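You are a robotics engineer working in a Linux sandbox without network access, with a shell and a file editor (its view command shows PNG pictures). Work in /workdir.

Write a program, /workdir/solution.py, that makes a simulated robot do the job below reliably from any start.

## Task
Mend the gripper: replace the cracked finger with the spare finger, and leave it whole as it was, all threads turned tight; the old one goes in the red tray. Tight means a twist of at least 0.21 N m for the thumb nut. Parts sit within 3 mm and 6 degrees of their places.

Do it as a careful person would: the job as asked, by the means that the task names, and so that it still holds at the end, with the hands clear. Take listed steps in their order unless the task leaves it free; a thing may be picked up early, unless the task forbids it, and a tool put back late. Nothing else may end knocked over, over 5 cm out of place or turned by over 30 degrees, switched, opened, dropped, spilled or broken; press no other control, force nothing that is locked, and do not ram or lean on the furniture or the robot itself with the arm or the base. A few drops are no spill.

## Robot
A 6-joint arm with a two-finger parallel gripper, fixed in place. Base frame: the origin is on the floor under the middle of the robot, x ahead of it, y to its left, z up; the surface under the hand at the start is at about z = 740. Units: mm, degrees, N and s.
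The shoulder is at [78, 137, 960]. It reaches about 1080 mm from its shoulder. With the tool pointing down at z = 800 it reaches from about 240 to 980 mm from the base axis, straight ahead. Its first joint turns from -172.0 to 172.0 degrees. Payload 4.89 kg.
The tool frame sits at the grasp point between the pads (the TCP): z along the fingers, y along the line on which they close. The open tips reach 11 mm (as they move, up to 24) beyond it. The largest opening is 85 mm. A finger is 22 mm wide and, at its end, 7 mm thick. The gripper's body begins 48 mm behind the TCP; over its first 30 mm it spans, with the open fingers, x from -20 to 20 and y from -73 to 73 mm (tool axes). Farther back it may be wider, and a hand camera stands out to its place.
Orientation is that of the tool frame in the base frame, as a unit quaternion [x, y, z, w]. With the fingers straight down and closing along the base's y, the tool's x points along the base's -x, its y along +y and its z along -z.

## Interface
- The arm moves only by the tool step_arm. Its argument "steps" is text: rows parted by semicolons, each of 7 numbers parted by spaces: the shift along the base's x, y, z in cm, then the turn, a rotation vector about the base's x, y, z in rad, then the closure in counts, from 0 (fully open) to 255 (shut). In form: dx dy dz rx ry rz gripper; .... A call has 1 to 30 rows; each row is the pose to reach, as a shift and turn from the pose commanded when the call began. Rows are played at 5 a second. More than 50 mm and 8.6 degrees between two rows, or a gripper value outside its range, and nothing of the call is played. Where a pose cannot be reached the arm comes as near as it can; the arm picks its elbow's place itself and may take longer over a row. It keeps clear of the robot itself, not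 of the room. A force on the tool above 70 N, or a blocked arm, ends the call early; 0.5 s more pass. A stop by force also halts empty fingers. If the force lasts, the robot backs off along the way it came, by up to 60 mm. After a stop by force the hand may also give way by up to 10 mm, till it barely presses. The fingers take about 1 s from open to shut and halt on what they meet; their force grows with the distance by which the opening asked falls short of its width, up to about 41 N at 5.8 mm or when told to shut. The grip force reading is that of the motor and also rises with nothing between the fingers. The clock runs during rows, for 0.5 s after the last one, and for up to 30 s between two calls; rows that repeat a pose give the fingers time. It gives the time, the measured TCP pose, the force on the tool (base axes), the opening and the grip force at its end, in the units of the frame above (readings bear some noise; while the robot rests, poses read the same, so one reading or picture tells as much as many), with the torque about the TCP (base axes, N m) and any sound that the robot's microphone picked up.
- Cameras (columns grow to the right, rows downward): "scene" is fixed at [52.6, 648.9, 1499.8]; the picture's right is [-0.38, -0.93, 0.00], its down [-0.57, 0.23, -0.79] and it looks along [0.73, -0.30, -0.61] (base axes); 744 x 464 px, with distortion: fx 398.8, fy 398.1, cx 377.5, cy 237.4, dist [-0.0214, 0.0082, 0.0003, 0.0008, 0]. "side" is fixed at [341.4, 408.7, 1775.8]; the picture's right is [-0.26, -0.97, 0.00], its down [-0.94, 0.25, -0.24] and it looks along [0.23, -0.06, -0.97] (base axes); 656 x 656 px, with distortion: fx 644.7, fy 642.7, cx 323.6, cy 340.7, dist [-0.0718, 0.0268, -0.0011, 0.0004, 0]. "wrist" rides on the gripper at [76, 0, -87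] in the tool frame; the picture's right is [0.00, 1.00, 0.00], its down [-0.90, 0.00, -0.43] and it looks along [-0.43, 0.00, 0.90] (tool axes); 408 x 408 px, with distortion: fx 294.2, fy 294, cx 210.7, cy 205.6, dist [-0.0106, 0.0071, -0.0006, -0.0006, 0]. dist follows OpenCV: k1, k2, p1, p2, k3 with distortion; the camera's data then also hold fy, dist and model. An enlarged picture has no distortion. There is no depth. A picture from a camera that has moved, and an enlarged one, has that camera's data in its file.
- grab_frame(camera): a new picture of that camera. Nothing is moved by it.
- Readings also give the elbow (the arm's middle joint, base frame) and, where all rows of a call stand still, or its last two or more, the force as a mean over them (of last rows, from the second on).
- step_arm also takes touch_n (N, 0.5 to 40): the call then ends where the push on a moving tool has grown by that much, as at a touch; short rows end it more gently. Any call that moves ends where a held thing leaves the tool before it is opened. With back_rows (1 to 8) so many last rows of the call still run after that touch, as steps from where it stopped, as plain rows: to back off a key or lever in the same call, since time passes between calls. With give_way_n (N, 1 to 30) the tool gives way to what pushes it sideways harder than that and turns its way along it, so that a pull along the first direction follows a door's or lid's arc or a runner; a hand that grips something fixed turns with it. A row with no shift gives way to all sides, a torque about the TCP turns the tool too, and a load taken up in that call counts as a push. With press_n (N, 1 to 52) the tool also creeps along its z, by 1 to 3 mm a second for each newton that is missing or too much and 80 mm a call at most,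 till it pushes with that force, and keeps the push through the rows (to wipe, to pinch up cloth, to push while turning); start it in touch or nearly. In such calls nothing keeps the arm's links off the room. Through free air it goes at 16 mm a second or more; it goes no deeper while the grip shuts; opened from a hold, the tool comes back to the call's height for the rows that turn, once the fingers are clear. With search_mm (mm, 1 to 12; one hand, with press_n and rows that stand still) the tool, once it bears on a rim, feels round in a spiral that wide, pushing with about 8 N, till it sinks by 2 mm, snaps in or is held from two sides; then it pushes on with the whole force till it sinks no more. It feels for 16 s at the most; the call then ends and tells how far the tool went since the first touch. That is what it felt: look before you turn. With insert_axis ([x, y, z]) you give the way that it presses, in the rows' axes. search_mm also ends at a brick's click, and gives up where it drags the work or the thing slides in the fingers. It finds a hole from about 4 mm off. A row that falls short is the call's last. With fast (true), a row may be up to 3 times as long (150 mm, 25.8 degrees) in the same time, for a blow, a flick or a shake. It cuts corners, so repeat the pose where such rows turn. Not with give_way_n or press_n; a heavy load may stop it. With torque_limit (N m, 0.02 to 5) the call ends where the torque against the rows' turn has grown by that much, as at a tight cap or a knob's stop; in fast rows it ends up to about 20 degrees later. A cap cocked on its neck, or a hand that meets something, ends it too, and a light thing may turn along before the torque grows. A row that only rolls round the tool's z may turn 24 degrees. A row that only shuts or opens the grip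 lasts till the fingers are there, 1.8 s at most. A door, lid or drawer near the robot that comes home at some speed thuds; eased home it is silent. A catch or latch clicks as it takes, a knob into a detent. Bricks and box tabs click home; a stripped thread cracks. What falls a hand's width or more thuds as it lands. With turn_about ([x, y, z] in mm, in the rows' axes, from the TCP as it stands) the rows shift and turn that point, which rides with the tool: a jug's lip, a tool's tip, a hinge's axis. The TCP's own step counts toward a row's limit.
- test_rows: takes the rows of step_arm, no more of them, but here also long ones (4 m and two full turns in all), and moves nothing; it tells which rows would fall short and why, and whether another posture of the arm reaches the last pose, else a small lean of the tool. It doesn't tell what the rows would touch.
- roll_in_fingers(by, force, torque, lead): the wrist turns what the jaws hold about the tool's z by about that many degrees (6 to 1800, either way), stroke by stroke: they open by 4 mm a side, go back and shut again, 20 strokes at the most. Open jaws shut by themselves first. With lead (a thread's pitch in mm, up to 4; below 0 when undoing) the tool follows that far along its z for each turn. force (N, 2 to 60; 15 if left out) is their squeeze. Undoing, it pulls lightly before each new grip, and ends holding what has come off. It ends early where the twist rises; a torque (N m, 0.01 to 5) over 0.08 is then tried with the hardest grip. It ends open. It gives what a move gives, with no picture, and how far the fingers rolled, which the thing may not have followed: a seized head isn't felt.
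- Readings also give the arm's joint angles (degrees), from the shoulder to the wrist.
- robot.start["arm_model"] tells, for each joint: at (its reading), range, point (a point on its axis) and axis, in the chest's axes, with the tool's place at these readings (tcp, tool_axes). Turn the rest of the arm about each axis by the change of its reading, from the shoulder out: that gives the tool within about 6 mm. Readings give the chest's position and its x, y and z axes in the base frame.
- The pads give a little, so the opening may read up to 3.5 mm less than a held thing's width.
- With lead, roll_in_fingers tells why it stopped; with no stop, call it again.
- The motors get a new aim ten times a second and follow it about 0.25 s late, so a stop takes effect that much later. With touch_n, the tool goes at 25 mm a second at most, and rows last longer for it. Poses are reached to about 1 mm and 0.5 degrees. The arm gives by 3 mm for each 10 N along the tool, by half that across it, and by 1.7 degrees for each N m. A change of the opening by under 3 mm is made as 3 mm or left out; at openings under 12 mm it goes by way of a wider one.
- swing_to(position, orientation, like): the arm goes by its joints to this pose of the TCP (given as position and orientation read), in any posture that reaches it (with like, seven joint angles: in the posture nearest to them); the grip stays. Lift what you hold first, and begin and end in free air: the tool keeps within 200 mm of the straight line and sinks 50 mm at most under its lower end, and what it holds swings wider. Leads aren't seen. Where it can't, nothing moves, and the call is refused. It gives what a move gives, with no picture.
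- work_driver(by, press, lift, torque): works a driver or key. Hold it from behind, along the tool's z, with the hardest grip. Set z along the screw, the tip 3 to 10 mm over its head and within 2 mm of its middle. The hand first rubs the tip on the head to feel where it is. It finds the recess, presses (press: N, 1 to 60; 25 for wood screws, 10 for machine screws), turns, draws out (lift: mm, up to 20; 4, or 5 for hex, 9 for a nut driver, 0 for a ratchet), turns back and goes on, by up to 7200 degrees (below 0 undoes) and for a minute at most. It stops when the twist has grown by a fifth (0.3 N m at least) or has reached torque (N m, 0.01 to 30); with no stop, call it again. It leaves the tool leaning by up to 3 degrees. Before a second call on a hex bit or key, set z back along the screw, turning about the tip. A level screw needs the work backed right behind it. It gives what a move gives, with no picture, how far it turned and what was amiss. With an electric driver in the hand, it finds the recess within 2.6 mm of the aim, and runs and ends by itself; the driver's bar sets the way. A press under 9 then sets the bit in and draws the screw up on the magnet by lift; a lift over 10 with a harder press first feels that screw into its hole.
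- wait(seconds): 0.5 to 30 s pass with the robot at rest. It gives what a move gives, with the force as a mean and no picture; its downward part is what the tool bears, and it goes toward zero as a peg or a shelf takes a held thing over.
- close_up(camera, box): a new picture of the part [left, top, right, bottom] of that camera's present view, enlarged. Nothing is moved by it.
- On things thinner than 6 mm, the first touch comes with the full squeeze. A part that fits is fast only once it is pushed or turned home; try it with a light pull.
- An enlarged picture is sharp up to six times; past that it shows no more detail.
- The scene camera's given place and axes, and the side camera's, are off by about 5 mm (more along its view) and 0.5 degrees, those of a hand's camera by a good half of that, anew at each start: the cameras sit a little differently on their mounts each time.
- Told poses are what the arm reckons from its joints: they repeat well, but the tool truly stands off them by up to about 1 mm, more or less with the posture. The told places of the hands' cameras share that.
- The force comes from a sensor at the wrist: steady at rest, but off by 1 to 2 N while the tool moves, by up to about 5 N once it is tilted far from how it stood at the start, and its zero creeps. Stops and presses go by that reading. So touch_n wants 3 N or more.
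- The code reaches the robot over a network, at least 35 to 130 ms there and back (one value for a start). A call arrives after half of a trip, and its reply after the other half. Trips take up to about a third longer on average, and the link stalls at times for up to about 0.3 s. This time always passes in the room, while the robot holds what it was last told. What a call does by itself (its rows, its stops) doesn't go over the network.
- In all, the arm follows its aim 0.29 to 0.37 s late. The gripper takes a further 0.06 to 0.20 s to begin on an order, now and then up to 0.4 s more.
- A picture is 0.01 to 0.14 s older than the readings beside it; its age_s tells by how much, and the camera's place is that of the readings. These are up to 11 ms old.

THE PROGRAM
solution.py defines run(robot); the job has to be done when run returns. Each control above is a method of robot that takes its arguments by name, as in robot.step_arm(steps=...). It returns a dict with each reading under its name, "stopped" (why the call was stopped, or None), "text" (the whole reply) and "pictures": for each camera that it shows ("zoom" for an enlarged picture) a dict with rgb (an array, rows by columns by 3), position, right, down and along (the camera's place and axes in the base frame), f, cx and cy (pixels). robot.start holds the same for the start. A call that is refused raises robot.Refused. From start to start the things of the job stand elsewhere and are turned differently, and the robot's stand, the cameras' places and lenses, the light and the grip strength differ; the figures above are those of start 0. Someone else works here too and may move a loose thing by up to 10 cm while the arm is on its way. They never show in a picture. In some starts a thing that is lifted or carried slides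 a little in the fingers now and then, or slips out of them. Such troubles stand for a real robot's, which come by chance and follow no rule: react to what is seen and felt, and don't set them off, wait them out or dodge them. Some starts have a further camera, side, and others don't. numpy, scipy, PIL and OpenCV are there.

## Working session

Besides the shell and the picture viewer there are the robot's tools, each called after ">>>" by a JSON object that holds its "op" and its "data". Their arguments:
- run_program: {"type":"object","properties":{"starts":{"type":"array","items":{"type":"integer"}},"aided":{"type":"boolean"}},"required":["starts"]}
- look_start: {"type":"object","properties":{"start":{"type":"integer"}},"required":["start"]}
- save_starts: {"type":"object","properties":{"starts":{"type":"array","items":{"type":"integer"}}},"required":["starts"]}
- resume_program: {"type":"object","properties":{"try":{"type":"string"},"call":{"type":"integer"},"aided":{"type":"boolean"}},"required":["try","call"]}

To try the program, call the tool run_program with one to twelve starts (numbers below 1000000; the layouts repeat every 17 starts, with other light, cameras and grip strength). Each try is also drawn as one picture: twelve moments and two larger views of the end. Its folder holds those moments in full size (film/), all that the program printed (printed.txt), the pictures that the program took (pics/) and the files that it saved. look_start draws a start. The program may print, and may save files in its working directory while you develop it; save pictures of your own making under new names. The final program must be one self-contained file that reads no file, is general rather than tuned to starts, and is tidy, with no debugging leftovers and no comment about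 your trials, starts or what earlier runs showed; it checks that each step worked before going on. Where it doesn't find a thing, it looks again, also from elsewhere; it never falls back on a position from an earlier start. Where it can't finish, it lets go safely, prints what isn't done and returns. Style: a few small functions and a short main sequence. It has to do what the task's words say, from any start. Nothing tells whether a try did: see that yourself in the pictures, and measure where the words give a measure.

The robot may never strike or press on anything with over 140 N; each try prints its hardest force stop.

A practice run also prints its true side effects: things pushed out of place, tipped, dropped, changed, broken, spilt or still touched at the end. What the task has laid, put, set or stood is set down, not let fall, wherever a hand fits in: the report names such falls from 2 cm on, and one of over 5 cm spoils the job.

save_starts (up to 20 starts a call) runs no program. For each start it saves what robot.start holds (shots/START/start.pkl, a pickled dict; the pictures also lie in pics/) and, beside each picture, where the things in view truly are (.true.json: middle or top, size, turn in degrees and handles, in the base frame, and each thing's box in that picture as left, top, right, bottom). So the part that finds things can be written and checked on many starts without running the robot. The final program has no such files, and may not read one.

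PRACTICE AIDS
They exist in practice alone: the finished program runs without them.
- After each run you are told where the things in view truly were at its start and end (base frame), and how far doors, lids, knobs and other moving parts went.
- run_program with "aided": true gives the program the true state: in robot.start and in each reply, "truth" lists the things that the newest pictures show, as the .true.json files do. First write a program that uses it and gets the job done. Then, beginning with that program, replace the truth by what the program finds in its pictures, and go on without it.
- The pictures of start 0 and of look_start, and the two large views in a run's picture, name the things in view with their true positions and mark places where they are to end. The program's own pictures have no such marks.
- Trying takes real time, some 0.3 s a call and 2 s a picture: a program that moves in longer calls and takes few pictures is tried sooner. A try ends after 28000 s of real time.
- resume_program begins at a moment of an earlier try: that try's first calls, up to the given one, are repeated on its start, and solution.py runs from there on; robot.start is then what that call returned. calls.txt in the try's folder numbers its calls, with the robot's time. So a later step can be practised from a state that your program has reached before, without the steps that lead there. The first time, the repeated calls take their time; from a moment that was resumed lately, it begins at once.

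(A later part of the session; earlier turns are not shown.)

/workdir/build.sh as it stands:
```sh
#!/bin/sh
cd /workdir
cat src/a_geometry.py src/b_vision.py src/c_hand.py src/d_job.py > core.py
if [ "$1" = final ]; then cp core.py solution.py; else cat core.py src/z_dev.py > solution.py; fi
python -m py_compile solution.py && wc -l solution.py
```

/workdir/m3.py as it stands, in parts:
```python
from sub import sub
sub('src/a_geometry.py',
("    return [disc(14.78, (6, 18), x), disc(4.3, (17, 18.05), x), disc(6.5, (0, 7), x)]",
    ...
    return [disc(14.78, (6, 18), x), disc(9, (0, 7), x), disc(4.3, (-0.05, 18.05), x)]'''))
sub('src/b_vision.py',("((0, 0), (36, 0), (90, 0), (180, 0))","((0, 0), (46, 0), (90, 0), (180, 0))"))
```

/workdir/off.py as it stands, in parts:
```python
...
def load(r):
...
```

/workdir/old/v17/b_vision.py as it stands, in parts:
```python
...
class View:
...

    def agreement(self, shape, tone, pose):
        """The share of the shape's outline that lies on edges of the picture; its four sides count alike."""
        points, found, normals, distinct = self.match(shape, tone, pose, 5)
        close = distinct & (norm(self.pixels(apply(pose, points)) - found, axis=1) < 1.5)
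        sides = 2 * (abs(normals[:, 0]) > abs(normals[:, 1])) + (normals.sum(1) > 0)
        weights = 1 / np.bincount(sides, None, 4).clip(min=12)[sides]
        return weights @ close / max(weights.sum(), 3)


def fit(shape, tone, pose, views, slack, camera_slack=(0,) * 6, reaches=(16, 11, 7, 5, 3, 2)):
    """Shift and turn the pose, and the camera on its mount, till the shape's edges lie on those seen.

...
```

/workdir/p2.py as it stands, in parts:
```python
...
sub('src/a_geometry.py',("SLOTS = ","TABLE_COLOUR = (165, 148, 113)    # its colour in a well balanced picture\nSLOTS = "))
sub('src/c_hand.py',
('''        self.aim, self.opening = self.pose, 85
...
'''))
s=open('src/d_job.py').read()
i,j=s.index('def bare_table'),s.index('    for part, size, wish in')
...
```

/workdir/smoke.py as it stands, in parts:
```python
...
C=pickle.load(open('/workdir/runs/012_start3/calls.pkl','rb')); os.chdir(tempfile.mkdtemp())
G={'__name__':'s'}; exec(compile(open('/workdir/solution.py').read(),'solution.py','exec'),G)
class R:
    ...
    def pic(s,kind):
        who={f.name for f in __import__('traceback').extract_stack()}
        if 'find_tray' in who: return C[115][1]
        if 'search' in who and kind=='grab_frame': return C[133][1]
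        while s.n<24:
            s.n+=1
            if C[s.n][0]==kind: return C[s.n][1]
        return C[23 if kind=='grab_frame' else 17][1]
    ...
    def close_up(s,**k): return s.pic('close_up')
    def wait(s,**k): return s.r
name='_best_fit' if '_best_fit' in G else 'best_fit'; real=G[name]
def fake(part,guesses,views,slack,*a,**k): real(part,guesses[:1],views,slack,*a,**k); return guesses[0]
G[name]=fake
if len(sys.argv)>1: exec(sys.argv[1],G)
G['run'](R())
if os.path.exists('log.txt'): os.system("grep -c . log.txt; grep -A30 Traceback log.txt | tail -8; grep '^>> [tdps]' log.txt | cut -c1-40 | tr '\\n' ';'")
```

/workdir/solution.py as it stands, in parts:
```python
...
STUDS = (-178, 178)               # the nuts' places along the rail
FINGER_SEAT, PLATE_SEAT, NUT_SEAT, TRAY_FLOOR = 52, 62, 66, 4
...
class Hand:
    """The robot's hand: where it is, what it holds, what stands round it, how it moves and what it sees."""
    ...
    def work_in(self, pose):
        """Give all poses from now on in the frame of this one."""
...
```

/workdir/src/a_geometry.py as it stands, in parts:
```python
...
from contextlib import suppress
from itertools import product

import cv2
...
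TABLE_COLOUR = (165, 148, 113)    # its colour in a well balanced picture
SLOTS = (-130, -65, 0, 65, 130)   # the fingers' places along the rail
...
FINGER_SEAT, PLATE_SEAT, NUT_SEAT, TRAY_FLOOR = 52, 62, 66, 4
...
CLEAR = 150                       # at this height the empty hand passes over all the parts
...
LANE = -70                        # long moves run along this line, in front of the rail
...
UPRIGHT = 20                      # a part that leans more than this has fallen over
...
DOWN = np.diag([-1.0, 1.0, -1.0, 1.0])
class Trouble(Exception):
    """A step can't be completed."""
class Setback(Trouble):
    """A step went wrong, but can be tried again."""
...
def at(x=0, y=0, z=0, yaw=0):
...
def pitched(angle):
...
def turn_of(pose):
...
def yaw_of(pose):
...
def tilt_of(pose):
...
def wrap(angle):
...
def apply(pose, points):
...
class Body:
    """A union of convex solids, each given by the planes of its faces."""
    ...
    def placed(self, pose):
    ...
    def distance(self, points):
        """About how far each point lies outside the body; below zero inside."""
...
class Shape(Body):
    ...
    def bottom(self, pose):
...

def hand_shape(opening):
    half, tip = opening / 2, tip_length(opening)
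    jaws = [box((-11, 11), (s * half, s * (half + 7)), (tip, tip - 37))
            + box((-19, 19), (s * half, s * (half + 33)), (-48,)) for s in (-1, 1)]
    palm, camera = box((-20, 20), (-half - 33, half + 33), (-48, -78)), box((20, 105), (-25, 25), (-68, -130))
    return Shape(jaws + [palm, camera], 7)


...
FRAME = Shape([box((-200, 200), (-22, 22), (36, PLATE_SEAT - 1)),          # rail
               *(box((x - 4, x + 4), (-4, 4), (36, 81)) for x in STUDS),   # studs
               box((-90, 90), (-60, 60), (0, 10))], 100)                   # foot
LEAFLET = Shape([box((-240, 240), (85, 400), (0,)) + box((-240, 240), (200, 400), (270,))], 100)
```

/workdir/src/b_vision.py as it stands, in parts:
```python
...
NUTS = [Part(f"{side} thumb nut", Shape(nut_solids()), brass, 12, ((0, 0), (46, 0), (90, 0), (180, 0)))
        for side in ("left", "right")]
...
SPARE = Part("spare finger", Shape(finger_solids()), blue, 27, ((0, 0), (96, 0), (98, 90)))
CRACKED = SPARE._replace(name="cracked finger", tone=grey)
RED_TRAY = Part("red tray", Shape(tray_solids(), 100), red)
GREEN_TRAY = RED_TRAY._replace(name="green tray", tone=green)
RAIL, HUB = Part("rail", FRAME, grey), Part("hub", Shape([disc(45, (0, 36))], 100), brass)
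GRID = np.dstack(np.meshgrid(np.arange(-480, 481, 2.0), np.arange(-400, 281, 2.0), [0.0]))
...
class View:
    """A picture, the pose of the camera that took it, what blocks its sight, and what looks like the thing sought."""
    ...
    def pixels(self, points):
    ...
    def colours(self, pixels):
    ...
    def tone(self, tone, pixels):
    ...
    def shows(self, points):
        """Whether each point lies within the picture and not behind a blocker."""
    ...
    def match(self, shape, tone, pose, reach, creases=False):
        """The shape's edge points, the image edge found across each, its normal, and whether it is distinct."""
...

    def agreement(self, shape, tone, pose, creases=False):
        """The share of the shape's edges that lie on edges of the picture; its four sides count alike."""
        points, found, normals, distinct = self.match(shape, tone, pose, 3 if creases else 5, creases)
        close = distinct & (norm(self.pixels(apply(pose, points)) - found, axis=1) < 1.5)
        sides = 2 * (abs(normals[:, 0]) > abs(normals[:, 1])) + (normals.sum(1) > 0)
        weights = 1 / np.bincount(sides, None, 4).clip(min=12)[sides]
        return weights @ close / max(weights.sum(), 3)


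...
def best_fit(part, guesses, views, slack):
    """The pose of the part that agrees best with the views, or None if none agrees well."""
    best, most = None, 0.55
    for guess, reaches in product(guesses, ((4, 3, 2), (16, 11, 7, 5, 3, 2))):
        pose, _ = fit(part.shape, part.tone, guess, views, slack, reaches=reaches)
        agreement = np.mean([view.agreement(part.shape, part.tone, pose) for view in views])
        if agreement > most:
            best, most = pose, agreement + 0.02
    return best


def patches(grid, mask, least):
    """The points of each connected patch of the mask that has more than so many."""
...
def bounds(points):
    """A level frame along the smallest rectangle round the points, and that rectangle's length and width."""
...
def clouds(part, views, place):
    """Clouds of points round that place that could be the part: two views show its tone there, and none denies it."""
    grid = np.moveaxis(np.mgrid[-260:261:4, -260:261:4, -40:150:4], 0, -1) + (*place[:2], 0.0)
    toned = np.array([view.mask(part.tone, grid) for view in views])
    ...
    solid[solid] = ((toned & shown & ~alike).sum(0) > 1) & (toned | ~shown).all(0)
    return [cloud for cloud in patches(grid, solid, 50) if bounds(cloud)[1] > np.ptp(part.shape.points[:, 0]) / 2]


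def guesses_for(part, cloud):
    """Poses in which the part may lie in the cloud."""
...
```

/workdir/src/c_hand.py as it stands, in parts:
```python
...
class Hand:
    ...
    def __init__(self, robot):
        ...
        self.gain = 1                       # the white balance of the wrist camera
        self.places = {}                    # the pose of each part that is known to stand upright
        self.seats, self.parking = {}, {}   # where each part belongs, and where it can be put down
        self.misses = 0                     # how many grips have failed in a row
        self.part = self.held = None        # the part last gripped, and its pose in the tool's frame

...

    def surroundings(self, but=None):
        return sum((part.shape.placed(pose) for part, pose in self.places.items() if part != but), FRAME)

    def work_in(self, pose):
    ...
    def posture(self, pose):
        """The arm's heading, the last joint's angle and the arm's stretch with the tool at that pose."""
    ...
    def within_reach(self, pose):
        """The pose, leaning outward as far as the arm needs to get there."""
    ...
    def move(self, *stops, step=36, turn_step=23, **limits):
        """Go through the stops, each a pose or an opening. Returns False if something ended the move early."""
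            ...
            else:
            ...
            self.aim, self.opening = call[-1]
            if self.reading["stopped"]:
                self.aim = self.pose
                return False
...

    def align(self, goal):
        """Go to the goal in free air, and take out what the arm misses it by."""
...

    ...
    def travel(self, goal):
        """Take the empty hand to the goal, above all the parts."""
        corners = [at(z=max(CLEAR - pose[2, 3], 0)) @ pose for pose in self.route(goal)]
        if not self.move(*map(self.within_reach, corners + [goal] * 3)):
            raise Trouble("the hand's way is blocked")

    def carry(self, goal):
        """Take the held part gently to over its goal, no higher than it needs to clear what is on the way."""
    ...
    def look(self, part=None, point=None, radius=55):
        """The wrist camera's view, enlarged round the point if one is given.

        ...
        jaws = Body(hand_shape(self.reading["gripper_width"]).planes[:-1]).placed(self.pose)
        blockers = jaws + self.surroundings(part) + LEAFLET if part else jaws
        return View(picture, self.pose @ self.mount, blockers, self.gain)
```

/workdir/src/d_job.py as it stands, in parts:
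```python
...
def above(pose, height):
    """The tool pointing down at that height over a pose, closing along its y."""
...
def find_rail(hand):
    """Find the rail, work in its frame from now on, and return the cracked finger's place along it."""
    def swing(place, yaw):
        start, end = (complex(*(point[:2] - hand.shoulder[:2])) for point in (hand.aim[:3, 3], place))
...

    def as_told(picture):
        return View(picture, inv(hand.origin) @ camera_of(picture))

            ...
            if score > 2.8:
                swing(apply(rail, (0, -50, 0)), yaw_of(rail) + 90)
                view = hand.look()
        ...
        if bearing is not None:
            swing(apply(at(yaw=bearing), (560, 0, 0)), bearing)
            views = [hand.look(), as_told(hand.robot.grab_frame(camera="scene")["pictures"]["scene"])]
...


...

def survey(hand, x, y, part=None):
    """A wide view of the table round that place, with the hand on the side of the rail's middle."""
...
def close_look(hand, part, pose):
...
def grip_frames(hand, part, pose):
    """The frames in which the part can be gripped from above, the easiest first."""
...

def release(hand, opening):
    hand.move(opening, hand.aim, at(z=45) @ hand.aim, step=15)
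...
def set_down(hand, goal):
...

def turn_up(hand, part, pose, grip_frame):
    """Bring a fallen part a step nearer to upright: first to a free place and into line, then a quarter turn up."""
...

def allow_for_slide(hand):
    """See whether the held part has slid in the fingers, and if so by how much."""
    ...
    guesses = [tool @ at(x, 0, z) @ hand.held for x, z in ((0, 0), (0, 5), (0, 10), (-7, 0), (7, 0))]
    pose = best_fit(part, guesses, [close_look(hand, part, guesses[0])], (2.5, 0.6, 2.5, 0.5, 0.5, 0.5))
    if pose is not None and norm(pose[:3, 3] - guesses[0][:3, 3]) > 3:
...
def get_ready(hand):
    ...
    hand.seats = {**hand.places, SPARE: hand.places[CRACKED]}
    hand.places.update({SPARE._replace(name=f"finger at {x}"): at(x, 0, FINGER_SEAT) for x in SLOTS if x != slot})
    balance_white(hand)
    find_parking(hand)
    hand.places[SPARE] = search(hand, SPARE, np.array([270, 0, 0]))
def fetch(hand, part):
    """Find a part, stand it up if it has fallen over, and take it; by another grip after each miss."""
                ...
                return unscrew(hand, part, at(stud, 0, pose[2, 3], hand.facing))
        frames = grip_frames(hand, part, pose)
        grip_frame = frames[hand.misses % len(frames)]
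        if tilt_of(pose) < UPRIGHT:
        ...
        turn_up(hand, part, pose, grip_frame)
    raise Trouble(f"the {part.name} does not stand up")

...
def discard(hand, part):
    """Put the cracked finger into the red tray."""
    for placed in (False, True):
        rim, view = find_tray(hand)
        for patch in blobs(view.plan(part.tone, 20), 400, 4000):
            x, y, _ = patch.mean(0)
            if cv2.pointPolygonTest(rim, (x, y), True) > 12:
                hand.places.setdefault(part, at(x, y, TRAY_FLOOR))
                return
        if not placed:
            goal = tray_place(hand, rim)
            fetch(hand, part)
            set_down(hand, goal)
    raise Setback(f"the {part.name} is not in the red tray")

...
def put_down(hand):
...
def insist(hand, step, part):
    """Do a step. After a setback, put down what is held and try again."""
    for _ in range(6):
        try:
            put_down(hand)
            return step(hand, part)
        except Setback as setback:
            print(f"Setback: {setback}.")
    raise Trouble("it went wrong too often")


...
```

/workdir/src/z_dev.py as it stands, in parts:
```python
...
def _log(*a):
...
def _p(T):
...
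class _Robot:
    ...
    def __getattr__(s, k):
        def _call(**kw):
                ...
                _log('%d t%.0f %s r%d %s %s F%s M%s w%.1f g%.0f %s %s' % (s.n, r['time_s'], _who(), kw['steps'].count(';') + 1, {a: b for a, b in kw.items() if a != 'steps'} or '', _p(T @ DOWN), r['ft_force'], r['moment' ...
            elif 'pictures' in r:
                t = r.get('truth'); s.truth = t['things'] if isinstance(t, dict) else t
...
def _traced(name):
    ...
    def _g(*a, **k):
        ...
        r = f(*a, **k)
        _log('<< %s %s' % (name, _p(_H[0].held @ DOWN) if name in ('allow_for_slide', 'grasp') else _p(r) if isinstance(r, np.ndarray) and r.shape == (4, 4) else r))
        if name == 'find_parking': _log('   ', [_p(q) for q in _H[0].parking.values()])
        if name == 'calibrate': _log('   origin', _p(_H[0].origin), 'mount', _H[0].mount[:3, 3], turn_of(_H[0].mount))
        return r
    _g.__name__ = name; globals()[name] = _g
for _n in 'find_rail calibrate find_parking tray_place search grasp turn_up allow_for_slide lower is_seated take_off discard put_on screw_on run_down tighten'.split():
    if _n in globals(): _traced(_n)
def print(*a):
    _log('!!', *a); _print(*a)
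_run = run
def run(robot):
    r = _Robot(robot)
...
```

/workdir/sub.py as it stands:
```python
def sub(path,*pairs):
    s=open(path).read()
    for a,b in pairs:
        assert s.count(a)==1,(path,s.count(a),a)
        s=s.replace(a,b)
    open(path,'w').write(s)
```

```bash
cd /workdir && cat > m4.py <<'E'
from sub import sub
import re
sub('src/b_vision.py',
('''    def agreement(self, shape, tone, pose, creases=False):
        """The share of the shape's edges that lie on edges of the picture; its four sides count alike."""
        points, found, normals, distinct = self.match(shape, tone, pose, 3 if creases else 5, creases)
        close = distinct & (norm(self.pixels(apply(pose, points)) - found, axis=1) < 1.5)
        sides = 2 * (abs(normals[:, 0]) > abs(normals[:, 1])) + (normals.sum(1) > 0)
        weights = 1 / np.bincount(sides, None, 4).clip(min=12)[sides]
        return weights @ close / max(weights.sum(), 3)
''','''    def agreement(self, shape, tone, pose):
        """The share of the shape's outline and creases that lie on edges of the picture; four sides count alike."""
        shares = []
        for reach, creases in ((5, False), (3, True)):
            points, found, normals, distinct = self.match(shape, tone, pose, reach, creases)
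            close = distinct & (norm(self.pixels(apply(pose, points)) - found, axis=1) < 1.5)
            sides = 2 * (abs(normals[:, 0]) > abs(normals[:, 1])) + (normals.sum(1) > 0)
            weights = 1 / np.bincount(sides, None, 4).clip(min=12)[sides]
            shares.append(weights @ close / max(weights.sum(), 3))
        return np.mean(shares)
'''),
("((4, 3, 2), (16, 11, 7, 5, 3, 2))):","((4, 3, 2), (24, 16, 11, 7, 5, 3, 2))):"),
("agreement + 0.02","agreement + 0.015"),
('''    return [cloud for cloud in patches(grid, solid, 50) if bounds(cloud)[1] > np.ptp(part.shape.points[:, 0]) / 2]''',
'''    length = np.ptp(part.shape.points[:, 0])
    return [cloud for cloud in patches(grid, solid, 50) if length / 2 < bounds(cloud)[1] < length + 90]'''),
)
sub('src/c_hand.py',
('''        self.places = {}                    # the pose of each part that is known to stand upright''',
 '''        self.places = {}                    # the pose of each thing that is known to stand upright'''),
('''    def surroundings(self, but=None):
        return sum((part.shape.placed(pose) for part, pose in self.places.items() if part != but), FRAME)
''','''    def surroundings(self, but=None, tone=None):
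        """The body of all known things but one, or of those among them that have that tone."""
        return sum((thing.shape.placed(pose) for thing, pose in self.places.items()
                    if thing != but and tone in (None, thing.tone)), Body())
'''),
('''            if self.reading["stopped"]:
''','''            miss = inv(self.aim) @ self.pose
            if self.reading["stopped"] or norm(miss[:3, 3]) > 10 or norm(turn_of(miss)) > 6:
'''),
('''    def align(self, goal):''','''    def swing(self, goal):
        """Go a long way, high above the table, into the arm's usual posture."""
        self.move(at(z=max(goal[2, 3] - self.aim[2, 3], 0)) @ self.aim)
        goal = self.within_reach(goal)
        heading, roll, _ = self.posture(goal)
        told = self.origin @ goal
        with suppress(self.robot.Refused):
            self.reading = self.robot.swing_to(position=told[:3, 3].tolist(), like=[heading, 0, 0, 100, 100, 90, roll],
                                               orientation=Rotation.from_matrix(told[:3, :3]).as_quat().tolist())
            self.aim = self.pose
        self.move(goal)

    def align(self, goal):'''),
('''        """Take the empty hand to the goal, above all the parts."""''','''        """Take the empty hand to the goal, above all the parts. Returns whether it got there."""'''),
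('''        if not self.move(*map(self.within_reach, corners + [goal] * 3)):
            raise Trouble("the hand's way is blocked")
''','''        return self.move(*map(self.within_reach, corners + [goal] * 3))
'''),
('''        blockers = jaws + self.surroundings(part) + LEAFLET if part else jaws
        return View(picture, self.pose @ self.mount, blockers, self.gain)
''','''        if part is None:
            return View(picture, self.pose @ self.mount, self.gain, jaws)
        return View(picture, self.pose @ self.mount, self.gain, jaws + self.surroundings(part) + LEAFLET,
                    self.surroundings(part, part.tone))
'''),
)
s=open('src/d_job.py').read()
def between(a,b,new):
    global s
    i=s.index(a); j=s.index(b,i); s=s[:i]+new+s[j:]
between('    def swing(place, yaw):','    def as_told(','')
s=s.replace('swing(apply(rail, (0, -50, 0)), yaw_of(rail) + 90)','hand.swing(above(rail @ at(0, -50, 0, 90), 350))')
s=s.replace('swing(apply(at(yaw=bearing), (560, 0, 0)), bearing)','hand.swing(above(at(yaw=bearing) @ at(560), 350))')
between('def survey(','def release(','''def close_look(hand, part, point):
    return hand.look(part, None if part is PLATE else point)


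def look_round(hand, part, place, wide=False):
    """Views of a place from three sides."""
    views = []
    for yaw in (180 - hand.facing, 90, hand.facing):
        if wide:
            hand.travel(above(at(place[0], np.clip(place[1], -220, 50), 0, yaw) @ at(-60), 270))
        else:
            hand.travel(above(at(place[0], np.clip(place[1], -330, 50), 0, yaw), CLEAR))
        views.append(hand.look(part) if wide else close_look(hand, part, place))
    return views


def survey(hand, part, place):
    """Wide views of the table round that place. The trays that they show are noted."""
    hand.move(85)
    views = look_round(hand, part, place, wide=True)
    for tray in (RED_TRAY, GREEN_TRAY):
        mask = np.any([view.mask(tray.tone, GRID) & view.mask(tray.tone, GRID + (0, 0, 20)) for view in views], axis=0)
        for patch in patches(GRID, cv2.morphologyEx(mask.astype(np.uint8), cv2.MORPH_CLOSE, np.ones((25, 25))), 2000):
            pose, length, width = bounds(patch)
            if abs(length - 130) < 12 and abs(width - 110) < 12:
                hand.places[tray] = pose
    return views


def vantages(near):
    """Places from which to search the table, the nearest first."""
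    places = [(x, y) for x in (-270, 0, 270) for y in (0, -220)]
    return [near[:2]] + sorted(places, key=lambda place: norm(np.subtract(place, near[:2])))


def balance_white(hand):
    hand.travel(above(at(0, -230, 0, 90), 270))
    view = hand.look()
    front = GRID[view.shows(GRID) & (GRID[..., 1] < LANE)]
    hand.gain = TABLE_COLOUR / np.median(view.colours(view.pixels(front[None, ::7]))[0], axis=0)


def find_parking(hand):
    """Choose a free place on the table for each part."""
    views = survey(hand, None, (0, -200))
    taken = (GRID[..., 1] > LANE) | ~np.any([view.mask(bare, GRID) for view in views], axis=0)
    plate = np.any([view.mask(dark, GRID) for view in views], axis=0) & (GRID[..., 1] < LANE) & (GRID[..., 1] > -350)
    for part, size, wish in ((PLATE, (450, 100), (0, -260)), (SPARE, (130, 90), (0, -150)),
                             (NUTS[0], (80, 80), (-110, -120)), (NUTS[1], (80, 80), (110, -120))):
        blocked = cv2.medianBlur((taken & ~plate if part is PLATE else taken).astype(np.uint8), 5)
        clutter = cv2.boxFilter(blocked, cv2.CV_32F, (size[0] // 2, size[1] // 2), normalize=False)
        place = GRID.reshape(-1, 3)[np.argmin(2 * clutter + norm(GRID[..., :2] - wish, axis=2))]
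        taken |= (abs(GRID - place)[..., :2] < np.divide(size, 2) - 15).all(-1)
        hand.parking[part] = at(*place, hand.facing)
    hand.parking[CRACKED] = hand.parking[SPARE]


# ---------------------------------------------------------------- finding the parts

def middle_of(part, pose):
    return apply(pose, (0, 0, part.middle))


def inspect(hand, part, guesses):
    """Look at a part from three sides. Returns its pose, or None if it isn't near any of the guesses."""
    return best_fit(part, guesses, look_round(hand, part, middle_of(part, guesses[0])), (8, 8, 8, 5, 5, 10))


def search(hand, part, near):
    """Look all over the table and the rail for a part, however it lies."""
    for place in vantages(near):
        found = clouds(part, survey(hand, part, place), place)
        for cloud in sorted(found, key=lambda cloud: norm(cloud.mean(0) - near)):
            pose = inspect(hand, part, guesses_for(part, cloud) + [hand.seats[part]])
            if pose is not None:
                return pose
    raise Trouble(f"the {part.name} was not found")


def locate(hand, part):
    """The part's pose. One that is not held in place by the rail is looked at anew."""
    pose = hand.places.pop(part, None)
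    if pose is None:
        return search(hand, part, hand.slip)
    if pose[2, 3] > FINGER_SEAT - 5:
        return pose
    grip = grips(hand, part, pose)[0]
    hand.move(grip.width + 18)
    hand.travel(at(z=70) @ grip.tool)
    seen = best_fit(part, [pose], [close_look(hand, part, middle_of(part, pose))], (6, 6, 1, 0, 0, 10))
    return search(hand, part, pose[:3, 3]) if seen is None else seen


def find_tray(hand):
    """The red tray's pose, and where the cracked finger is if it lies in there."""
    last = hand.places.pop(RED_TRAY, at(-230))
    for place in vantages(last[:3, 3]):
        views = survey(hand, CRACKED, place)
        if RED_TRAY in hand.places:
            tray = hand.places[RED_TRAY]
            spots = [apply(inv(tray), cloud.mean(0)) for cloud in clouds(CRACKED, views, tray[:3, 3])]
            return tray, [tray @ at(x, y, TRAY_FLOOR) for x, y, z in spots if abs(x) < 53 and abs(y) < 43 and z < 45]
    raise Trouble("the red tray was not found")


# ---------------------------------------------------------------- choosing grips

# stance: a frame at the part's middle whose z is about upward; plain: whether it is the grip for the part's next move
Grip = namedtuple("Grip", "tool width stance plain")


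def ease(hand, part, tool, points):
    """How much room the points on the tool have at that pose, less what counts against the arm's posture."""
    room = (hand.surroundings(part) + LEAFLET).distance(apply(tool, points)).min()
    roll, swing = hand.posture(tool)[1], wrap(yaw_of(tool @ DOWN) - hand.facing)
    return min(room, 14) - abs(swing) / 100 - 100 * (abs(roll) > 160)


def tray_place(hand, tray):
    """Where the cracked finger can stand in the tray, clear of its walls and with room for the hand."""
    held = inv(above(at(), 38))
    points = np.vstack([hand_shape(32).points[::3], apply(held, CRACKED.shape.points[::8])])

    def merit(pose):
        tool = at(z=-40) @ hand.within_reach(at(z=40) @ pose @ inv(held))
        return ease(hand, CRACKED, tool, points) - norm(pose[:2, 3] - tray[:2, 3]) / 5 - tilt_of(tool @ DOWN) / 2

    return max((tray @ at(x, y, TRAY_FLOOR, yaw) for x in range(-32, 33, 8) for y in range(-24, 25, 8)
                for yaw in range(0, 360, 30)), key=merit)


def stands(part, pose):
    return tilt_of(pose) < (90 if part is PLATE else UPRIGHT)


def stance_of(hand, part, pose):
    """The frame from which grips are reckoned. The top of a fallen nut or finger points against its x."""
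    if stands(part, pose) or part is PLATE:
        return pose @ at(z=part.middle) @ pitched(0 if stands(part, pose) else 180)
    yaw = np.degrees(np.arctan2(-pose[1, 2], -pose[0, 2])) if tilt_of(pose) < 160 else hand.facing
    return at(*middle_of(part, pose), yaw)


def off_the_floor(tool, width, floor):
    return at(z=max(floor + 3 - hand_shape(width).bottom(tool), 0)) @ tool


def grip_on(part, pose, spot):
    """The tool's pose to grip the part at that spot, along its y, and the part's width between the pads."""
    tool = above(spot, 11)
    points = apply(inv(tool) @ pose, part.shape.points)
    width = round(np.ptp(points[(abs(points[:, 0]) < 11) & (points[:, 2] < 23), 1]))
    return off_the_floor(tool, width, part.shape.bottom(pose)), width


def grips(hand, part, pose):
    """Ways to grip the part, the easiest first: one for each way in which the jaws can close on it."""
    stance, upright, found = stance_of(hand, part, pose), stands(part, pose), []

    def rated(spin, lean, slide, rise):
        turned = stance @ at(yaw=spin)
        tool, width = grip_on(part, pose, turned @ at(slide, 0, rise) @ pitched(lean))
        if upright or part is PLATE:
            plain = not (lean or slide or rise) and (part in NUTS or spin % 180 == 0)
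        else:
            plain = (spin, lean, slide, rise) == (0, -30, 0, 0)
        merit = ease(hand, part, tool, hand_shape(width + 18).points) + 11 * plain
        merit -= abs(lean) / 10 + abs(slide) / 3 + rise / 3
        return merit, Grip(tool, width, turned if upright or part is PLATE else stance, plain)

    for spin in range(0, 360, 180 if part is PLATE else 30 if upright and part in NUTS else 90):
        options = product([spin], (0, -30, 30, -50, 50), (0, -6, 6), (0, 9) if pose_height(part, pose) > 25 else [0])
        found.append(max((rated(*option) for option in options), key=itemgetter(0)))
    found.sort(key=itemgetter(0), reverse=True)
    return [grip for merit, grip in found if merit >= min(0, found[0][0])]


def pose_height(part, pose):
    return np.ptp(apply(pose, part.shape.points)[:, 2])


# ---------------------------------------------------------------- handling the parts

def grasp(hand, part, pose, tool, width):
    """Come down over the part at that pose and close on it."""
    hover, hand.slip = tool @ at(z=-45), pose[:3, 3]
    hand.move(width + 18)
    if hand.travel(hover):
        hand.align(hand.within_reach(hover))
        hand.move(hand.within_reach(tool), step=5, touch_n=8)
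    if norm(hand.pose[:3, 3] - tool[:3, 3]) < 3:
        hand.move(width - 10, hand.aim)
        if -3.7 < hand.reading["gripper_width"] - width < 2.3:
            hand.part, hand.held, hand.misses = part, inv(hand.aim) @ pose, 0
            return
    hand.misses += 1
    hand.move(width + 18, hand.aim, hand.aim @ at(z=-45), step=15)
    raise Setback(f"the {part.name} could not be gripped")


''')
between('def turn_up(','def allow_for_slide(','''def turn_up(hand, part, pose, grip):
    """Bring a fallen or hemmed-in part to a free place; with a plain grip, turn it by up to a quarter toward upright."""
    def laid(turn):
        goal = hand.parking[PLATE if part is PLATE else SPARE] @ pitched(turn) @ inv(grip.stance) @ pose
        return at(z=-part.shape.bottom(goal)) @ goal

    goal = laid(min(tilt_of(pose), 90) if grip.plain and part is not PLATE else 0)
    grasp(hand, part, pose, pose @ inv(goal) @ off_the_floor(goal @ inv(pose) @ grip.tool, grip.width, 0), grip.width)
    x, y, z = middle_of(part, pose)
    if abs(x) < 225 and abs(y) < 45 and z < 36:
        hand.move(at(0, np.copysign(55, y) - y, 3) @ hand.aim, step=8)      # out from under the rail
    hand.carry(laid(0))
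    set_down(hand, goal)
    hand.places.pop(part, None)


''')
s=s.replace("close_look(hand, part, guesses[0])], (2.5","close_look(hand, part, middle_of(part, guesses[0]))], (2.5")
between('        frames = grip_frames(hand, part, pose)\n        grip_frame','    raise Trouble(f"the {part.name} does not stand up")','''        choices = grips(hand, part, pose)
        grip = choices[hand.misses % len(choices)]
        if grip.plain and stands(part, pose):
            return grasp(hand, part, grip.stance @ at(z=-part.middle), grip.tool, grip.width)
        turn_up(hand, part, pose, grip)
''')
between('    for placed in (False, True):','    raise Setback(f"the {part.name} is not in the red tray")','''    for placed in (False, True):
        tray, inside = find_tray(hand)
        if inside:
            hand.places.setdefault(part, inside[0])
            return
        if not placed:
            fetch(hand, part)
            set_down(hand, tray_place(hand, tray))
''')
s=s.replace('''    hand.places.update({SPARE._replace(name=f"finger at {x}"): at(x, 0, FINGER_SEAT) for x in SLOTS if x != slot})
''','''    hand.places.update({SPARE._replace(name=f"finger at {x}"): at(x, 0, FINGER_SEAT) for x in SLOTS if x != slot})
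    hand.places.update({RAIL: at(), HUB: at()})
''')
between('    for _ in range(6):\n        try:\n            put_down','        except Setback as setback','''    for attempt in range(6):
        try:
            if attempt:
                put_down(hand)
                find_parking(hand)
            return step(hand, part)
''')
open('src/d_job.py','w').write(s)
sub('src/a_geometry.py',("from itertools import product\n","from functools import lru_cache\nfrom itertools import product\nfrom operator import itemgetter\n"),
("def hand_shape(opening):","@lru_cache(maxsize=None)\ndef hand_shape(opening):"))
E
python m4.py && grep -n "hand.slip\|self.slip" src/*.py
```

```text
src/d_job.py:132:        return search(hand, part, hand.slip)
src/d_job.py:234:    hover, hand.slip = tool @ at(z=-45), pose[:3, 3]
```

```bash
cd /workdir && cat > m5.py <<'E'
from sub import sub
sub('src/d_job.py',
("search(hand, part, hand.slip)","search(hand, part, hand.last_place)"),
("hover, hand.slip = tool @ at(z=-45), pose[:3, 3]","hover = tool @ at(z=-45)"),
('''    set_down(hand, goal)
    hand.places.pop(part, None)
''','''    set_down(hand, goal)
    hand.places.pop(part, None)
    hand.last_place = goal[:3, 3]
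'''),
('''            print(f"Setback: {setback}.")
''','''            print(f"Setback: {setback}.")
            hand.last_place = hand.pose[:3, 3]
'''),
('''

def pose_height(part, pose):
    return np.ptp(apply(pose, part.shape.points)[:, 2])
''',''),
('''    for spin in range(0, 360, 180 if''','''    rises = np.arange(0, np.ptp(apply(pose, part.shape.points)[:, 2]) / 2, 7)
    for spin in range(0, 360, 180 if'''),
("(0, 9) if pose_height(part, pose) > 25 else [0])","rises)"),
('''            fetch(hand, part)
            set_down(hand, tray_place(hand, tray))
''','''            goal = tray_place(hand, tray)
            fetch(hand, part)
            set_down(hand, goal)
'''),
)
sub('src/c_hand.py',
('''        self.misses = 0 ''','''        self.last_place = None              # where the search for a lost part begins
        self.misses = 0 '''))
sub('smoke.py',
("    def wait(s,**k): return s.r\n","""    def wait(s,**k): return s.r
    def swing_to(s,position,orientation,like): s.r=dict(s.r,position=position,orientation=orientation); return s.r
"""),
("        if 'find_tray' in who: return C[115][1]\n        if 'search' in who and kind=='grab_frame': return C[133][1]\n",""),
("G[name]=fake\n","""G[name]=fake
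G['clouds']=lambda part,views,place,real=G['clouds']: real(part,views,place)[:0]+([] if part is G['CRACKED'] and part in G['_H'][0].places and G['_H'][0].places[part][2,3]>40 else [np.mgrid[-12:13:4,-12:13:4,0:30:4].reshape(3,-1).T+(*place[:2],0.)])
def survey(hand,part,place,real=G['survey']): v=real(hand,part,place); hand.places[G['RED_TRAY']]=G['at'](-230,0,0,20); return v
G['survey']=survey
"""))
sub('src/z_dev.py',("'find_rail calibrate find_parking tray_place","'find_rail calibrate find_parking find_tray turn_over tray_place"),
("        if name == 'calibrate':","        if name == 'search': _log('    trays', [_p(_H[0].places.get(t)) for t in (RED_TRAY, GREEN_TRAY)])\n        if name == 'calibrate':"),
("            elif 'pictures' in r:","            elif k == 'swing_to': _log('%d swing_to' % s.n, r['joint angles'], r['stopped'])\n            elif 'pictures' in r:"),
("if isinstance(r, np.ndarray) and r.shape == (4, 4) else r))","if isinstance(r, np.ndarray) and r.shape == (4, 4) else (_p(r[0]), [_p(q) for q in r[1]]) if name == 'find_tray' else r))"))
E
python m5.py && ./build.sh && time python smoke.py; grep -h -A1 "grasp/move r2" runs/017_start0/log.txt | grep -o "w[0-9.]* g[0-9]*" | tr '\n' ' '
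```

```text
1157 solution.py
292
>> search ['spare finger', ''] real 4;>> take_off ['left thumb nut'] real 6;>> take_off ['right thumb nut'] real 7;>> take_off ['keeper plate'] real 9;>> discard ['cracked finger'] real 11;>> tray_place ['[-230.00 0.00 0.00 | yaw;>> put_on ['spare finger'] real 20;>> put_on ['keeper plate'] real 23;>> screw_on ['left thumb nut'] real 25;>> tighten ['[-178.00 0.00 100.80 | yaw ;>> screw_on ['right thumb nut'] real 29;>> tighten ['[178.00 0.00 100.80 | yaw 1;The gripper is mended.
calls 191 sim 0.0 real 32
w30.0 g40 w29.7 g40 w30.0 g41 w30.0 g40 w47.9 g39 w47.9 g39 w13.9 g33 w13.9 g37 w13.9 g36 w13.9 g33 w47.9 g41 w47.9 g40 
real	0m32.767s
user	0m36.735s
sys	0m0.842s
```

```bash
cd /workdir && cat >> solution.py <<'E'
def calibrate(hand):
    _print('joints', hand.reading['joint angles'], 't', hand.reading['time_s'], 'calls', hand.robot.n); raise SystemError
_tb.format_exc = lambda: ''
E
echo ok
```

```text
ok
```

>>> {"op": "run_program", "data": {"starts": [13,8,1,7,15,12], "aided": true}}

```text
start 13: the program ran to its end; ended at 7 s after 4 calls; force stops 0; side effects: none; picture: runs/019_start13/film.png
truly, at the start (base frame, mm): blue finger middle [380.0, -640.0, 820.0], turned 180.0 degrees; blue finger middle [315.0, -640.0, 820.0], turned 180.0 degrees; blue finger middle [250.0, -640.0, 820.0], turned 180.0 degrees; spare finger middle [48.0, -515.0, 772.0], turned -149.0 degrees; blue finger middle [120.0, -640.0, 820.0], turned 180.0 degrees; keeper plate middle [250.0, -640.0, 809.0], turned 180.0 degrees; thumb nut middle [428.0, -640.0, 815.0], turned -180.0 degrees; thumb nut middle [72.0, -640.0, 815.0], turned -180.0 degrees; cracked finger middle [185.0, -640.0, 820.0], turned 180.0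 degrees; red tray top [464.0, -625.0, 744.0], turned 144.0 degrees
truly, at the end (base frame, mm): blue finger middle [380.0, -640.0, 820.0], turned 180.0 degrees; blue finger middle [315.0, -640.0, 820.0], turned 180.0 degrees; blue finger middle [250.0, -640.0, 820.0], turned 180.0 degrees; spare finger middle [48.0, -515.0, 772.0], turned -149.0 degrees; blue finger middle [120.0, -640.0, 820.0], turned 180.0 degrees; keeper plate middle [250.0, -640.0, 809.0], turned 180.0 degrees; thumb nut middle [428.0, -640.0, 815.0], turned -180.0 degrees; thumb nut middle [72.0, -640.0, 815.0], turned -180.0 degrees; cracked finger middle [185.0, -640.0, 820.0], turned 180.0 degrees; red tray top [464.0, -625.0, 744.0], turned 144.0 degrees; red tray middle [464.0, -625.0, 750.0], turned 144.0 degrees; green tray middle [48.0, -515.0, 750.0], turned -149.0 degrees; leaflet middle [225.0, -916.0, 873.0], turned -170.0 degrees
joints [-84.5, 16.2, 0.0, 79.0, 95.2, 90.4, 5.1] t 6.4 calls 4

calls 4 sim 6.4 real 7

start 8: the program ran to its end; ended at 5 s after 4 calls; force stops 0; side effects: none; picture: runs/019_start8/film.png
truly, at the start (base frame, mm): blue finger middle [792.0, -466.0, 820.0], turned -135.0 degrees; blue finger middle [746.0, -512.0, 820.0], turned -135.0 degrees; blue finger middle [700.0, -558.0, 820.0], turned -135.0 degrees; spare finger middle [529.0, -766.0, 772.0], turned -109.0 degrees; blue finger middle [608.0, -650.0, 820.0], turned -135.0 degrees; keeper plate middle [700.0, -558.0, 809.0], turned -135.0 degrees; thumb nut middle [826.0, -432.0, 815.0], turned -135.0 degrees; thumb nut middle [574.0, -684.0, 815.0], turned -135.0 degrees; cracked finger middle [654.0, -604.0, 820.0], turned -135.0 degrees; red tray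 top [847.0, -406.0, 744.0], turned 63.0 degrees
truly, at the end (base frame, mm): blue finger middle [792.0, -466.0, 820.0], turned -135.0 degrees; blue finger middle [746.0, -512.0, 820.0], turned -135.0 degrees; blue finger middle [700.0, -558.0, 820.0], turned -135.0 degrees; spare finger middle [529.0, -766.0, 772.0], turned -109.0 degrees; blue finger middle [608.0, -650.0, 820.0], turned -135.0 degrees; keeper plate middle [700.0, -558.0, 809.0], turned -135.0 degrees; thumb nut middle [826.0, -432.0, 815.0], turned -135.0 degrees; thumb nut middle [574.0, -684.0, 815.0], turned -135.0 degrees; cracked finger middle [654.0, -604.0, 820.0], turned -135.0 degrees; red tray top [847.0, -406.0, 744.0], turned 63.0 degrees; leaflet middle [871.0, -719.0, 873.0], turned -141.0 degrees; red tray middle [847.0, -406.0, 750.0], turned 63.0 degrees; green tray middle [529.0, -766.0, 750.0], turned -109.0 degrees
joints [-50.3, 44.1, 0.0, 36.1, 80.5, 90.1, -4.4] t 4.6 calls 4

calls 4 sim 4.6 real 6

start 1: the program ran to its end; ended at 6 s after 4 calls; force stops 0; side effects: none; picture: runs/019_start1/film.png
truly, at the start (base frame, mm): blue finger middle [740.0, 80.0, 820.0], turned -90.0 degrees; blue finger middle [740.0, 15.0, 820.0], turned -90.0 degrees; blue finger middle [740.0, -50.0, 820.0], turned -90.0 degrees; spare finger middle [781.0, -385.0, 772.0], turned -78.0 degrees; blue finger middle [740.0, -180.0, 820.0], turned -90.0 degrees; keeper plate middle [740.0, -50.0, 809.0], turned -90.0 degrees; thumb nut middle [740.0, 128.0, 815.0], turned -90.0 degrees; thumb nut middle [740.0, -228.0, 815.0], turned -90.0 degrees; cracked finger middle [740.0, -115.0, 820.0], turned -90.0 degrees; red tray top [716.0, 159.0, 744.0],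 turned 146.0 degrees; red tray middle [716.0, 159.0, 750.0], turned 146.0 degrees
truly, at the end (base frame, mm): blue finger middle [740.0, 80.0, 820.0], turned -90.0 degrees; blue finger middle [740.0, 15.0, 820.0], turned -90.0 degrees; blue finger middle [740.0, -50.0, 820.0], turned -90.0 degrees; spare finger middle [781.0, -385.0, 772.0], turned -78.0 degrees; blue finger middle [740.0, -180.0, 820.0], turned -90.0 degrees; keeper plate middle [740.0, -50.0, 809.0], turned -90.0 degrees; thumb nut middle [740.0, 128.0, 815.0], turned -90.0 degrees; thumb nut middle [740.0, -228.0, 815.0], turned -90.0 degrees; cracked finger middle [740.0, -115.0, 820.0], turned -90.0 degrees; red tray top [716.0, 159.0, 744.0], turned 146.0 degrees; leaflet middle [930.0, -60.0, 873.0], turned -87.0 degrees; red tray middle [716.0, 159.0, 750.0], turned 146.0 degrees
joints [-16.9, 17.1, 0.0, 77.8, 94.8, 90.0, -14.9] t 6.0 calls 4

calls 4 sim 6.0 real 8

start 7: the program ran to its end; ended at 5 s after 4 calls; force stops 0; side effects: none; picture: runs/019_start7/film.png
truly, at the start (base frame, mm): blue finger middle [690.0, 580.0, 820.0], turned -90.0 degrees; blue finger middle [690.0, 515.0, 820.0], turned -90.0 degrees; blue finger middle [690.0, 450.0, 820.0], turned -90.0 degrees; spare finger middle [737.0, 142.0, 772.0], turned -119.0 degrees; blue finger middle [690.0, 320.0, 820.0], turned -90.0 degrees; keeper plate middle [690.0, 450.0, 809.0], turned -90.0 degrees; thumb nut middle [690.0, 628.0, 815.0], turned -90.0 degrees; thumb nut middle [690.0, 272.0, 815.0], turned -90.0 degrees; cracked finger middle [690.0, 385.0, 820.0], turned -90.0 degrees; red tray top [587.0, 605.0, 744.0], turned -38.0 degrees; red tray middle [587.0, 605.0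, 750.0], turned -38.0 degrees
truly, at the end (base frame, mm): blue finger middle [690.0, 580.0, 820.0], turned -90.0 degrees; blue finger middle [690.0, 515.0, 820.0], turned -90.0 degrees; blue finger middle [690.0, 450.0, 820.0], turned -90.0 degrees; spare finger middle [737.0, 142.0, 772.0], turned -119.0 degrees; blue finger middle [690.0, 320.0, 820.0], turned -90.0 degrees; keeper plate middle [690.0, 450.0, 809.0], turned -90.0 degrees; thumb nut middle [690.0, 628.0, 815.0], turned -90.0 degrees; thumb nut middle [690.0, 272.0, 815.0], turned -90.0 degrees; cracked finger middle [690.0, 385.0, 820.0], turned -90.0 degrees; red tray top [587.0, 605.0, 744.0], turned -38.0 degrees; red tray middle [587.0, 605.0, 750.0], turned -38.0 degrees; leaflet middle [948.0, 490.0, 873.0], turned -90.0 degrees
joints [27.5, 32.3, 0.0, 55.9, 88.0, 90.1, 25.4] t 4.8 calls 4

calls 4 sim 4.8 real 5

start 15: the program ran to its end; ended at 7 s after 4 calls; force stops 0; side effects: none; picture: runs/019_start15/film.png
truly, at the start (base frame, mm): blue finger middle [640.0, 430.0, 820.0], turned -90.0 degrees; blue finger middle [640.0, 365.0, 820.0], turned -90.0 degrees; blue finger middle [640.0, 300.0, 820.0], turned -90.0 degrees; spare finger middle [525.0, 65.0, 772.0], turned -88.0 degrees; blue finger middle [640.0, 170.0, 820.0], turned -90.0 degrees; keeper plate middle [640.0, 300.0, 809.0], turned -90.0 degrees; thumb nut middle [640.0, 478.0, 815.0], turned -90.0 degrees; thumb nut middle [640.0, 122.0, 815.0], turned -90.0 degrees; cracked finger middle [640.0, 235.0, 820.0], turned -90.0 degrees
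truly, at the end (base frame, mm): blue finger middle [640.0, 430.0, 820.0], turned -90.0 degrees; blue finger middle [640.0, 365.0, 820.0], turned -90.0 degrees; blue finger middle [640.0, 300.0, 820.0], turned -90.0 degrees; spare finger middle [525.0, 65.0, 772.0], turned -88.0 degrees; blue finger middle [640.0, 170.0, 820.0], turned -90.0 degrees; keeper plate middle [640.0, 300.0, 809.0], turned -90.0 degrees; thumb nut middle [640.0, 478.0, 815.0], turned -90.0 degrees; thumb nut middle [640.0, 122.0, 815.0], turned -90.0 degrees; cracked finger middle [640.0, 235.0, 820.0], turned -90.0 degrees; red tray middle [674.0, 495.0, 750.0], turned 31.0 degrees; green tray middle [525.0, 65.0, 750.0], turned -88.0 degrees; leaflet middle [931.0, 297.0, 873.0], turned -87.0 degrees
joints [17.7, 13.7, 0.0, 82.3, 95.9, 90.1, 19.6] t 6.7 calls 4

calls 4 sim 6.7 real 7

start 12: the program ran to its end; ended at 4 s after 4 calls; force stops 0; side effects: none; picture: runs/019_start12/film.png
truly, at the start (base frame, mm): blue finger middle [740.0, 480.0, 820.0], turned -90.0 degrees; blue finger middle [740.0, 415.0, 820.0], turned -90.0 degrees; blue finger middle [740.0, 350.0, 820.0], turned -90.0 degrees; spare finger middle [675.0, 125.0, 772.0], turned -52.0 degrees; blue finger middle [740.0, 220.0, 820.0], turned -90.0 degrees; keeper plate middle [740.0, 350.0, 809.0], turned -90.0 degrees; thumb nut middle [740.0, 528.0, 815.0], turned -90.0 degrees; thumb nut middle [740.0, 172.0, 815.0], turned -90.0 degrees; cracked finger middle [740.0, 285.0, 820.0], turned -90.0 degrees; red tray top [663.0, 571.0, 744.0], turned 88.0 degrees; green tray middle [675.0, 125.0, 750.0], turned -52.0 degrees
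truly, at the end (base frame, mm): blue finger middle [740.0, 480.0, 820.0], turned -90.0 degrees; blue finger middle [740.0, 415.0, 820.0], turned -90.0 degrees; blue finger middle [740.0, 350.0, 820.0], turned -90.0 degrees; spare finger middle [675.0, 125.0, 772.0], turned -52.0 degrees; blue finger middle [740.0, 220.0, 820.0], turned -90.0 degrees; keeper plate middle [740.0, 350.0, 809.0], turned -90.0 degrees; thumb nut middle [740.0, 528.0, 815.0], turned -90.0 degrees; thumb nut middle [740.0, 172.0, 815.0], turned -90.0 degrees; cracked finger middle [740.0, 285.0, 820.0], turned -90.0 degrees; red tray top [663.0, 571.0, 744.0], turned 88.0 degrees; leaflet middle [998.0, 336.0, 873.0], turned -89.0 degrees; red tray middle [663.0, 571.0, 750.0], turned 88.0 degrees; green tray middle [675.0, 125.0, 750.0], turned -52.0 degrees
joints [19.1, 32.0, 0.0, 56.4, 88.3, 90.0, 19.1] t 4.0 calls 4

calls 4 sim 4.0 real 5
```

```bash
cd /workdir && cat > m6.py <<'E'
from sub import sub
sub('src/d_job.py',
('''def turn_up(hand, part, pose, grip):''','''def turn_over(hand, pose):
    """Turn the parked plate over by one end. Once the other is back on the table, it pivots between the pads."""
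    place = hand.parking[PLATE] @ at(yaw=180)
    spot = place @ at(186, 0, 12)
    tool, width = grip_on(PLATE, pose, spot @ pitched(45))
    grasp(hand, PLATE, pose, tool, width)
    stops = []
    for angle in range(1, 179, 3):
        motion = place @ at(np.interp(angle, (0, 105), (-200, 200))) @ pitched(-angle) @ at(200) @ inv(place)
        motion = at(z=np.interp(angle, (0, 20, 90, 105), (0, 8, 8, 0)) - PLATE.shape.bottom(motion @ pose)) @ motion
        stops.append(motion @ spot @ pitched(np.interp(angle, (105, 180), (0, 135))) @ inv(spot) @ tool)
    if not hand.move(*stops):
        raise Setback("the keeper plate could not be turned over")
    release(hand, width + 18)


def turn_up(hand, part, pose, grip):'''),
('''    hand.places.pop(part, None)
    hand.last_place = goal[:3, 3]
''','''    hand.places.pop(part, None)
    hand.last_place = goal[:3, 3]
    if part is PLATE and not stands(part, goal):
        turn_over(hand, goal)
'''))
sub('src/z_dev.py',
('''_run = run
''','''def _restore(r, d, n, lost):
    """State of an earlier try at call n, for resume_program."""
    now = r.start; r.start = _pk.load(open('/workdir/runs/%s/calls.pkl' % d, 'rb'))[0]
    v = [v for v in _pk.load(open('/workdir/runs/%s/views.pkl' % d, 'rb')) if v['n'] <= n][-1]
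    h = Hand(r); h.reading = now; h.work_in(inv(h.origin) @ v['origin']); h.aim = h.pose; h.opening = now['gripper_width']
    h.mount, h.gain = v['mount'], v['gain']
    known = {p.name: p for p in (*NUTS, PLATE, SPARE, CRACKED, RED_TRAY, GREEN_TRAY, RAIL, HUB)}
    h.places = {known.get(k, SPARE._replace(name=k)): q for k, q in v['places'].items()}
    h.places.update({RAIL: at(), HUB: at()})
    h.seats = {nut: at(x, 0, NUT_SEAT, h.facing) for nut, x in zip(NUTS, STUDS)}
    h.seats.update({PLATE: at(0, 0, PLATE_SEAT, h.facing), CRACKED: at(65, 0, FINGER_SEAT, h.facing), SPARE: at(65, 0, FINGER_SEAT, h.facing)})
    h.places.pop(lost, None); h.last_place = h.pose[:3, 3]
    return h
_run = run
'''))
E
python m6.py && cat > rs.sh <<'E'
#!/bin/sh
# rs.sh RUNDIR CALL LOST 'statements'
./build.sh && cat >> solution.py <<F
def _run(r):
    hand = _restore(r, '$1', $2, $3)
    $4
F
python -m py_compile solution.py
E
chmod +x rs.sh; grep -n "^160 \|^161 " runs/017_start15/log.txt | cut -c1-80; sed -n '160,162p' runs/017_start15/calls.txt | cut -c1-100; ./rs.sh 017_start15 160 PLATE 'hand.places.update({NUTS[1]: at(110,-120)}); find_parking(hand); insist(hand, take_off, PLATE); insist(hand, take_off, NUTS[0]); insist(hand, take_off, NUTS[1])'
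```

```text
210:160 t472 set_down/carry/move r26  [0.45 -69.97 114.70 | yaw -179.67 zx -0.16
214:161 t473 locate/search/move r1  [0.45 -70.17 114.40 | yaw -179.67 zx -0.16 z
160 471.7 s step_arm
161 473.4 s step_arm
162 477.4 s step_arm
1188 solution.py
```

>>> {"op": "resume_program", "data": {"try": "017_start15", "call": 160, "aided": true}}

```text
start 15: the program ran to its end; ended at 521 s after 23 calls; force stops 0; side effects: none; picture: runs/020_start15/film.png
truly, at the start (base frame, mm): blue finger middle [640.0, 430.0, 820.0], turned -90.0 degrees; blue finger middle [640.0, 365.0, 820.0], turned -90.0 degrees; blue finger middle [640.0, 300.0, 820.0], turned -90.0 degrees; spare finger middle [525.0, 65.0, 772.0], turned -88.0 degrees; blue finger middle [640.0, 170.0, 820.0], turned -90.0 degrees; keeper plate middle [640.0, 300.0, 809.0], turned -90.0 degrees; thumb nut middle [640.0, 478.0, 815.0], turned -90.0 degrees; thumb nut middle [640.0, 122.0, 815.0], turned -90.0 degrees; cracked finger middle [640.0, 235.0, 820.0], turned -90.0 degrees
truly, at the end (base frame, mm): blue finger middle [640.0, 430.0, 820.0], turned -91.0 degrees; blue finger middle [640.0, 365.0, 820.0], turned -90.0 degrees; blue finger middle [640.0, 300.0, 820.0], turned -90.0 degrees; spare finger middle [525.0, 65.0, 772.0], turned -88.0 degrees; blue finger middle [640.0, 170.0, 820.0], turned -90.0 degrees; keeper plate middle [522.0, 292.0, 757.0], turned -93.0 degrees; thumb nut middle [519.0, 409.0, 749.0], turned 125.0 degrees; thumb nut middle [519.0, 191.0, 749.0], turned -95.0 degrees; cracked finger middle [640.0, 235.0, 820.0], turned -90.0 degrees; green tray middle [525.0, 65.0, 750.0], turned -88.0 degrees; red tray middle [674.0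, 495.0, 750.0], turned 31.0 degrees; leaflet middle [931.0, 297.0, 873.0], turned -87.0 degrees
hape
             ~~~~~~~^^^
ValueError: setting an array element with a sequence. The requested array has an inhomogeneous shape after 1 dimensions. The detected shape was (4,) + inhomogeneous part.

calls 23 sim 521.1 real 466
```

```bash
cd /workdir && tail -32 runs/020_start15/log.txt | cut -c1-200
```

```text
    result = a.shape
             ^^^^^^^
AttributeError: 'Grip' object has no attribute 'shape'

During handling of the above exception, another exception occurred:

Traceback (most recent call last):
  File "solution.py", line 1184, in run
    _run(r)
    ~~~~^^^
  File "solution.py", line 1191, in _run
    hand.places.update({NUTS[1]: at(110,-120)}); find_parking(hand); insist(hand, take_off, PLATE); insist(hand, take_off, NUTS[0]); insist(hand, take_off, NUTS[1])
                                                                     ~~~~~~^^^^^^^^^^^^^^^^^^^^^^^
  File "solution.py", line 1070, in insist
    return step(hand, part)
  File "solution.py", line 1155, in _g
    r = f(*a, **k)
  File "solution.py", line 1021, in take_off
    fetch(hand, part)
    ~~~~~^^^^^^^^^^^^
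  File "solution.py", line 1015, in fetch
    turn_up(hand, part, pose, grip)
    ~~~~~~~^^^^^^^^^^^^^^^^^^^^^^^^
  File "solution.py", line 1154, in _g
    _log('>> %s %s real %.0f' % (name, [x.name if hasattr(x, 'name') else _p(x) if np.shape(x) == (4, 4) else '' for x in a[1:]], _tm.time() - _T0))
                                                                                   ~~~~~~~~^^^
ValueError: setting an array element with a sequence. The requested array has an inhomogeneous shape after 1 dimensions. The detected shape was (4,) + inhomogeneous part.

!! calls 23 sim 521.1 real 466
```

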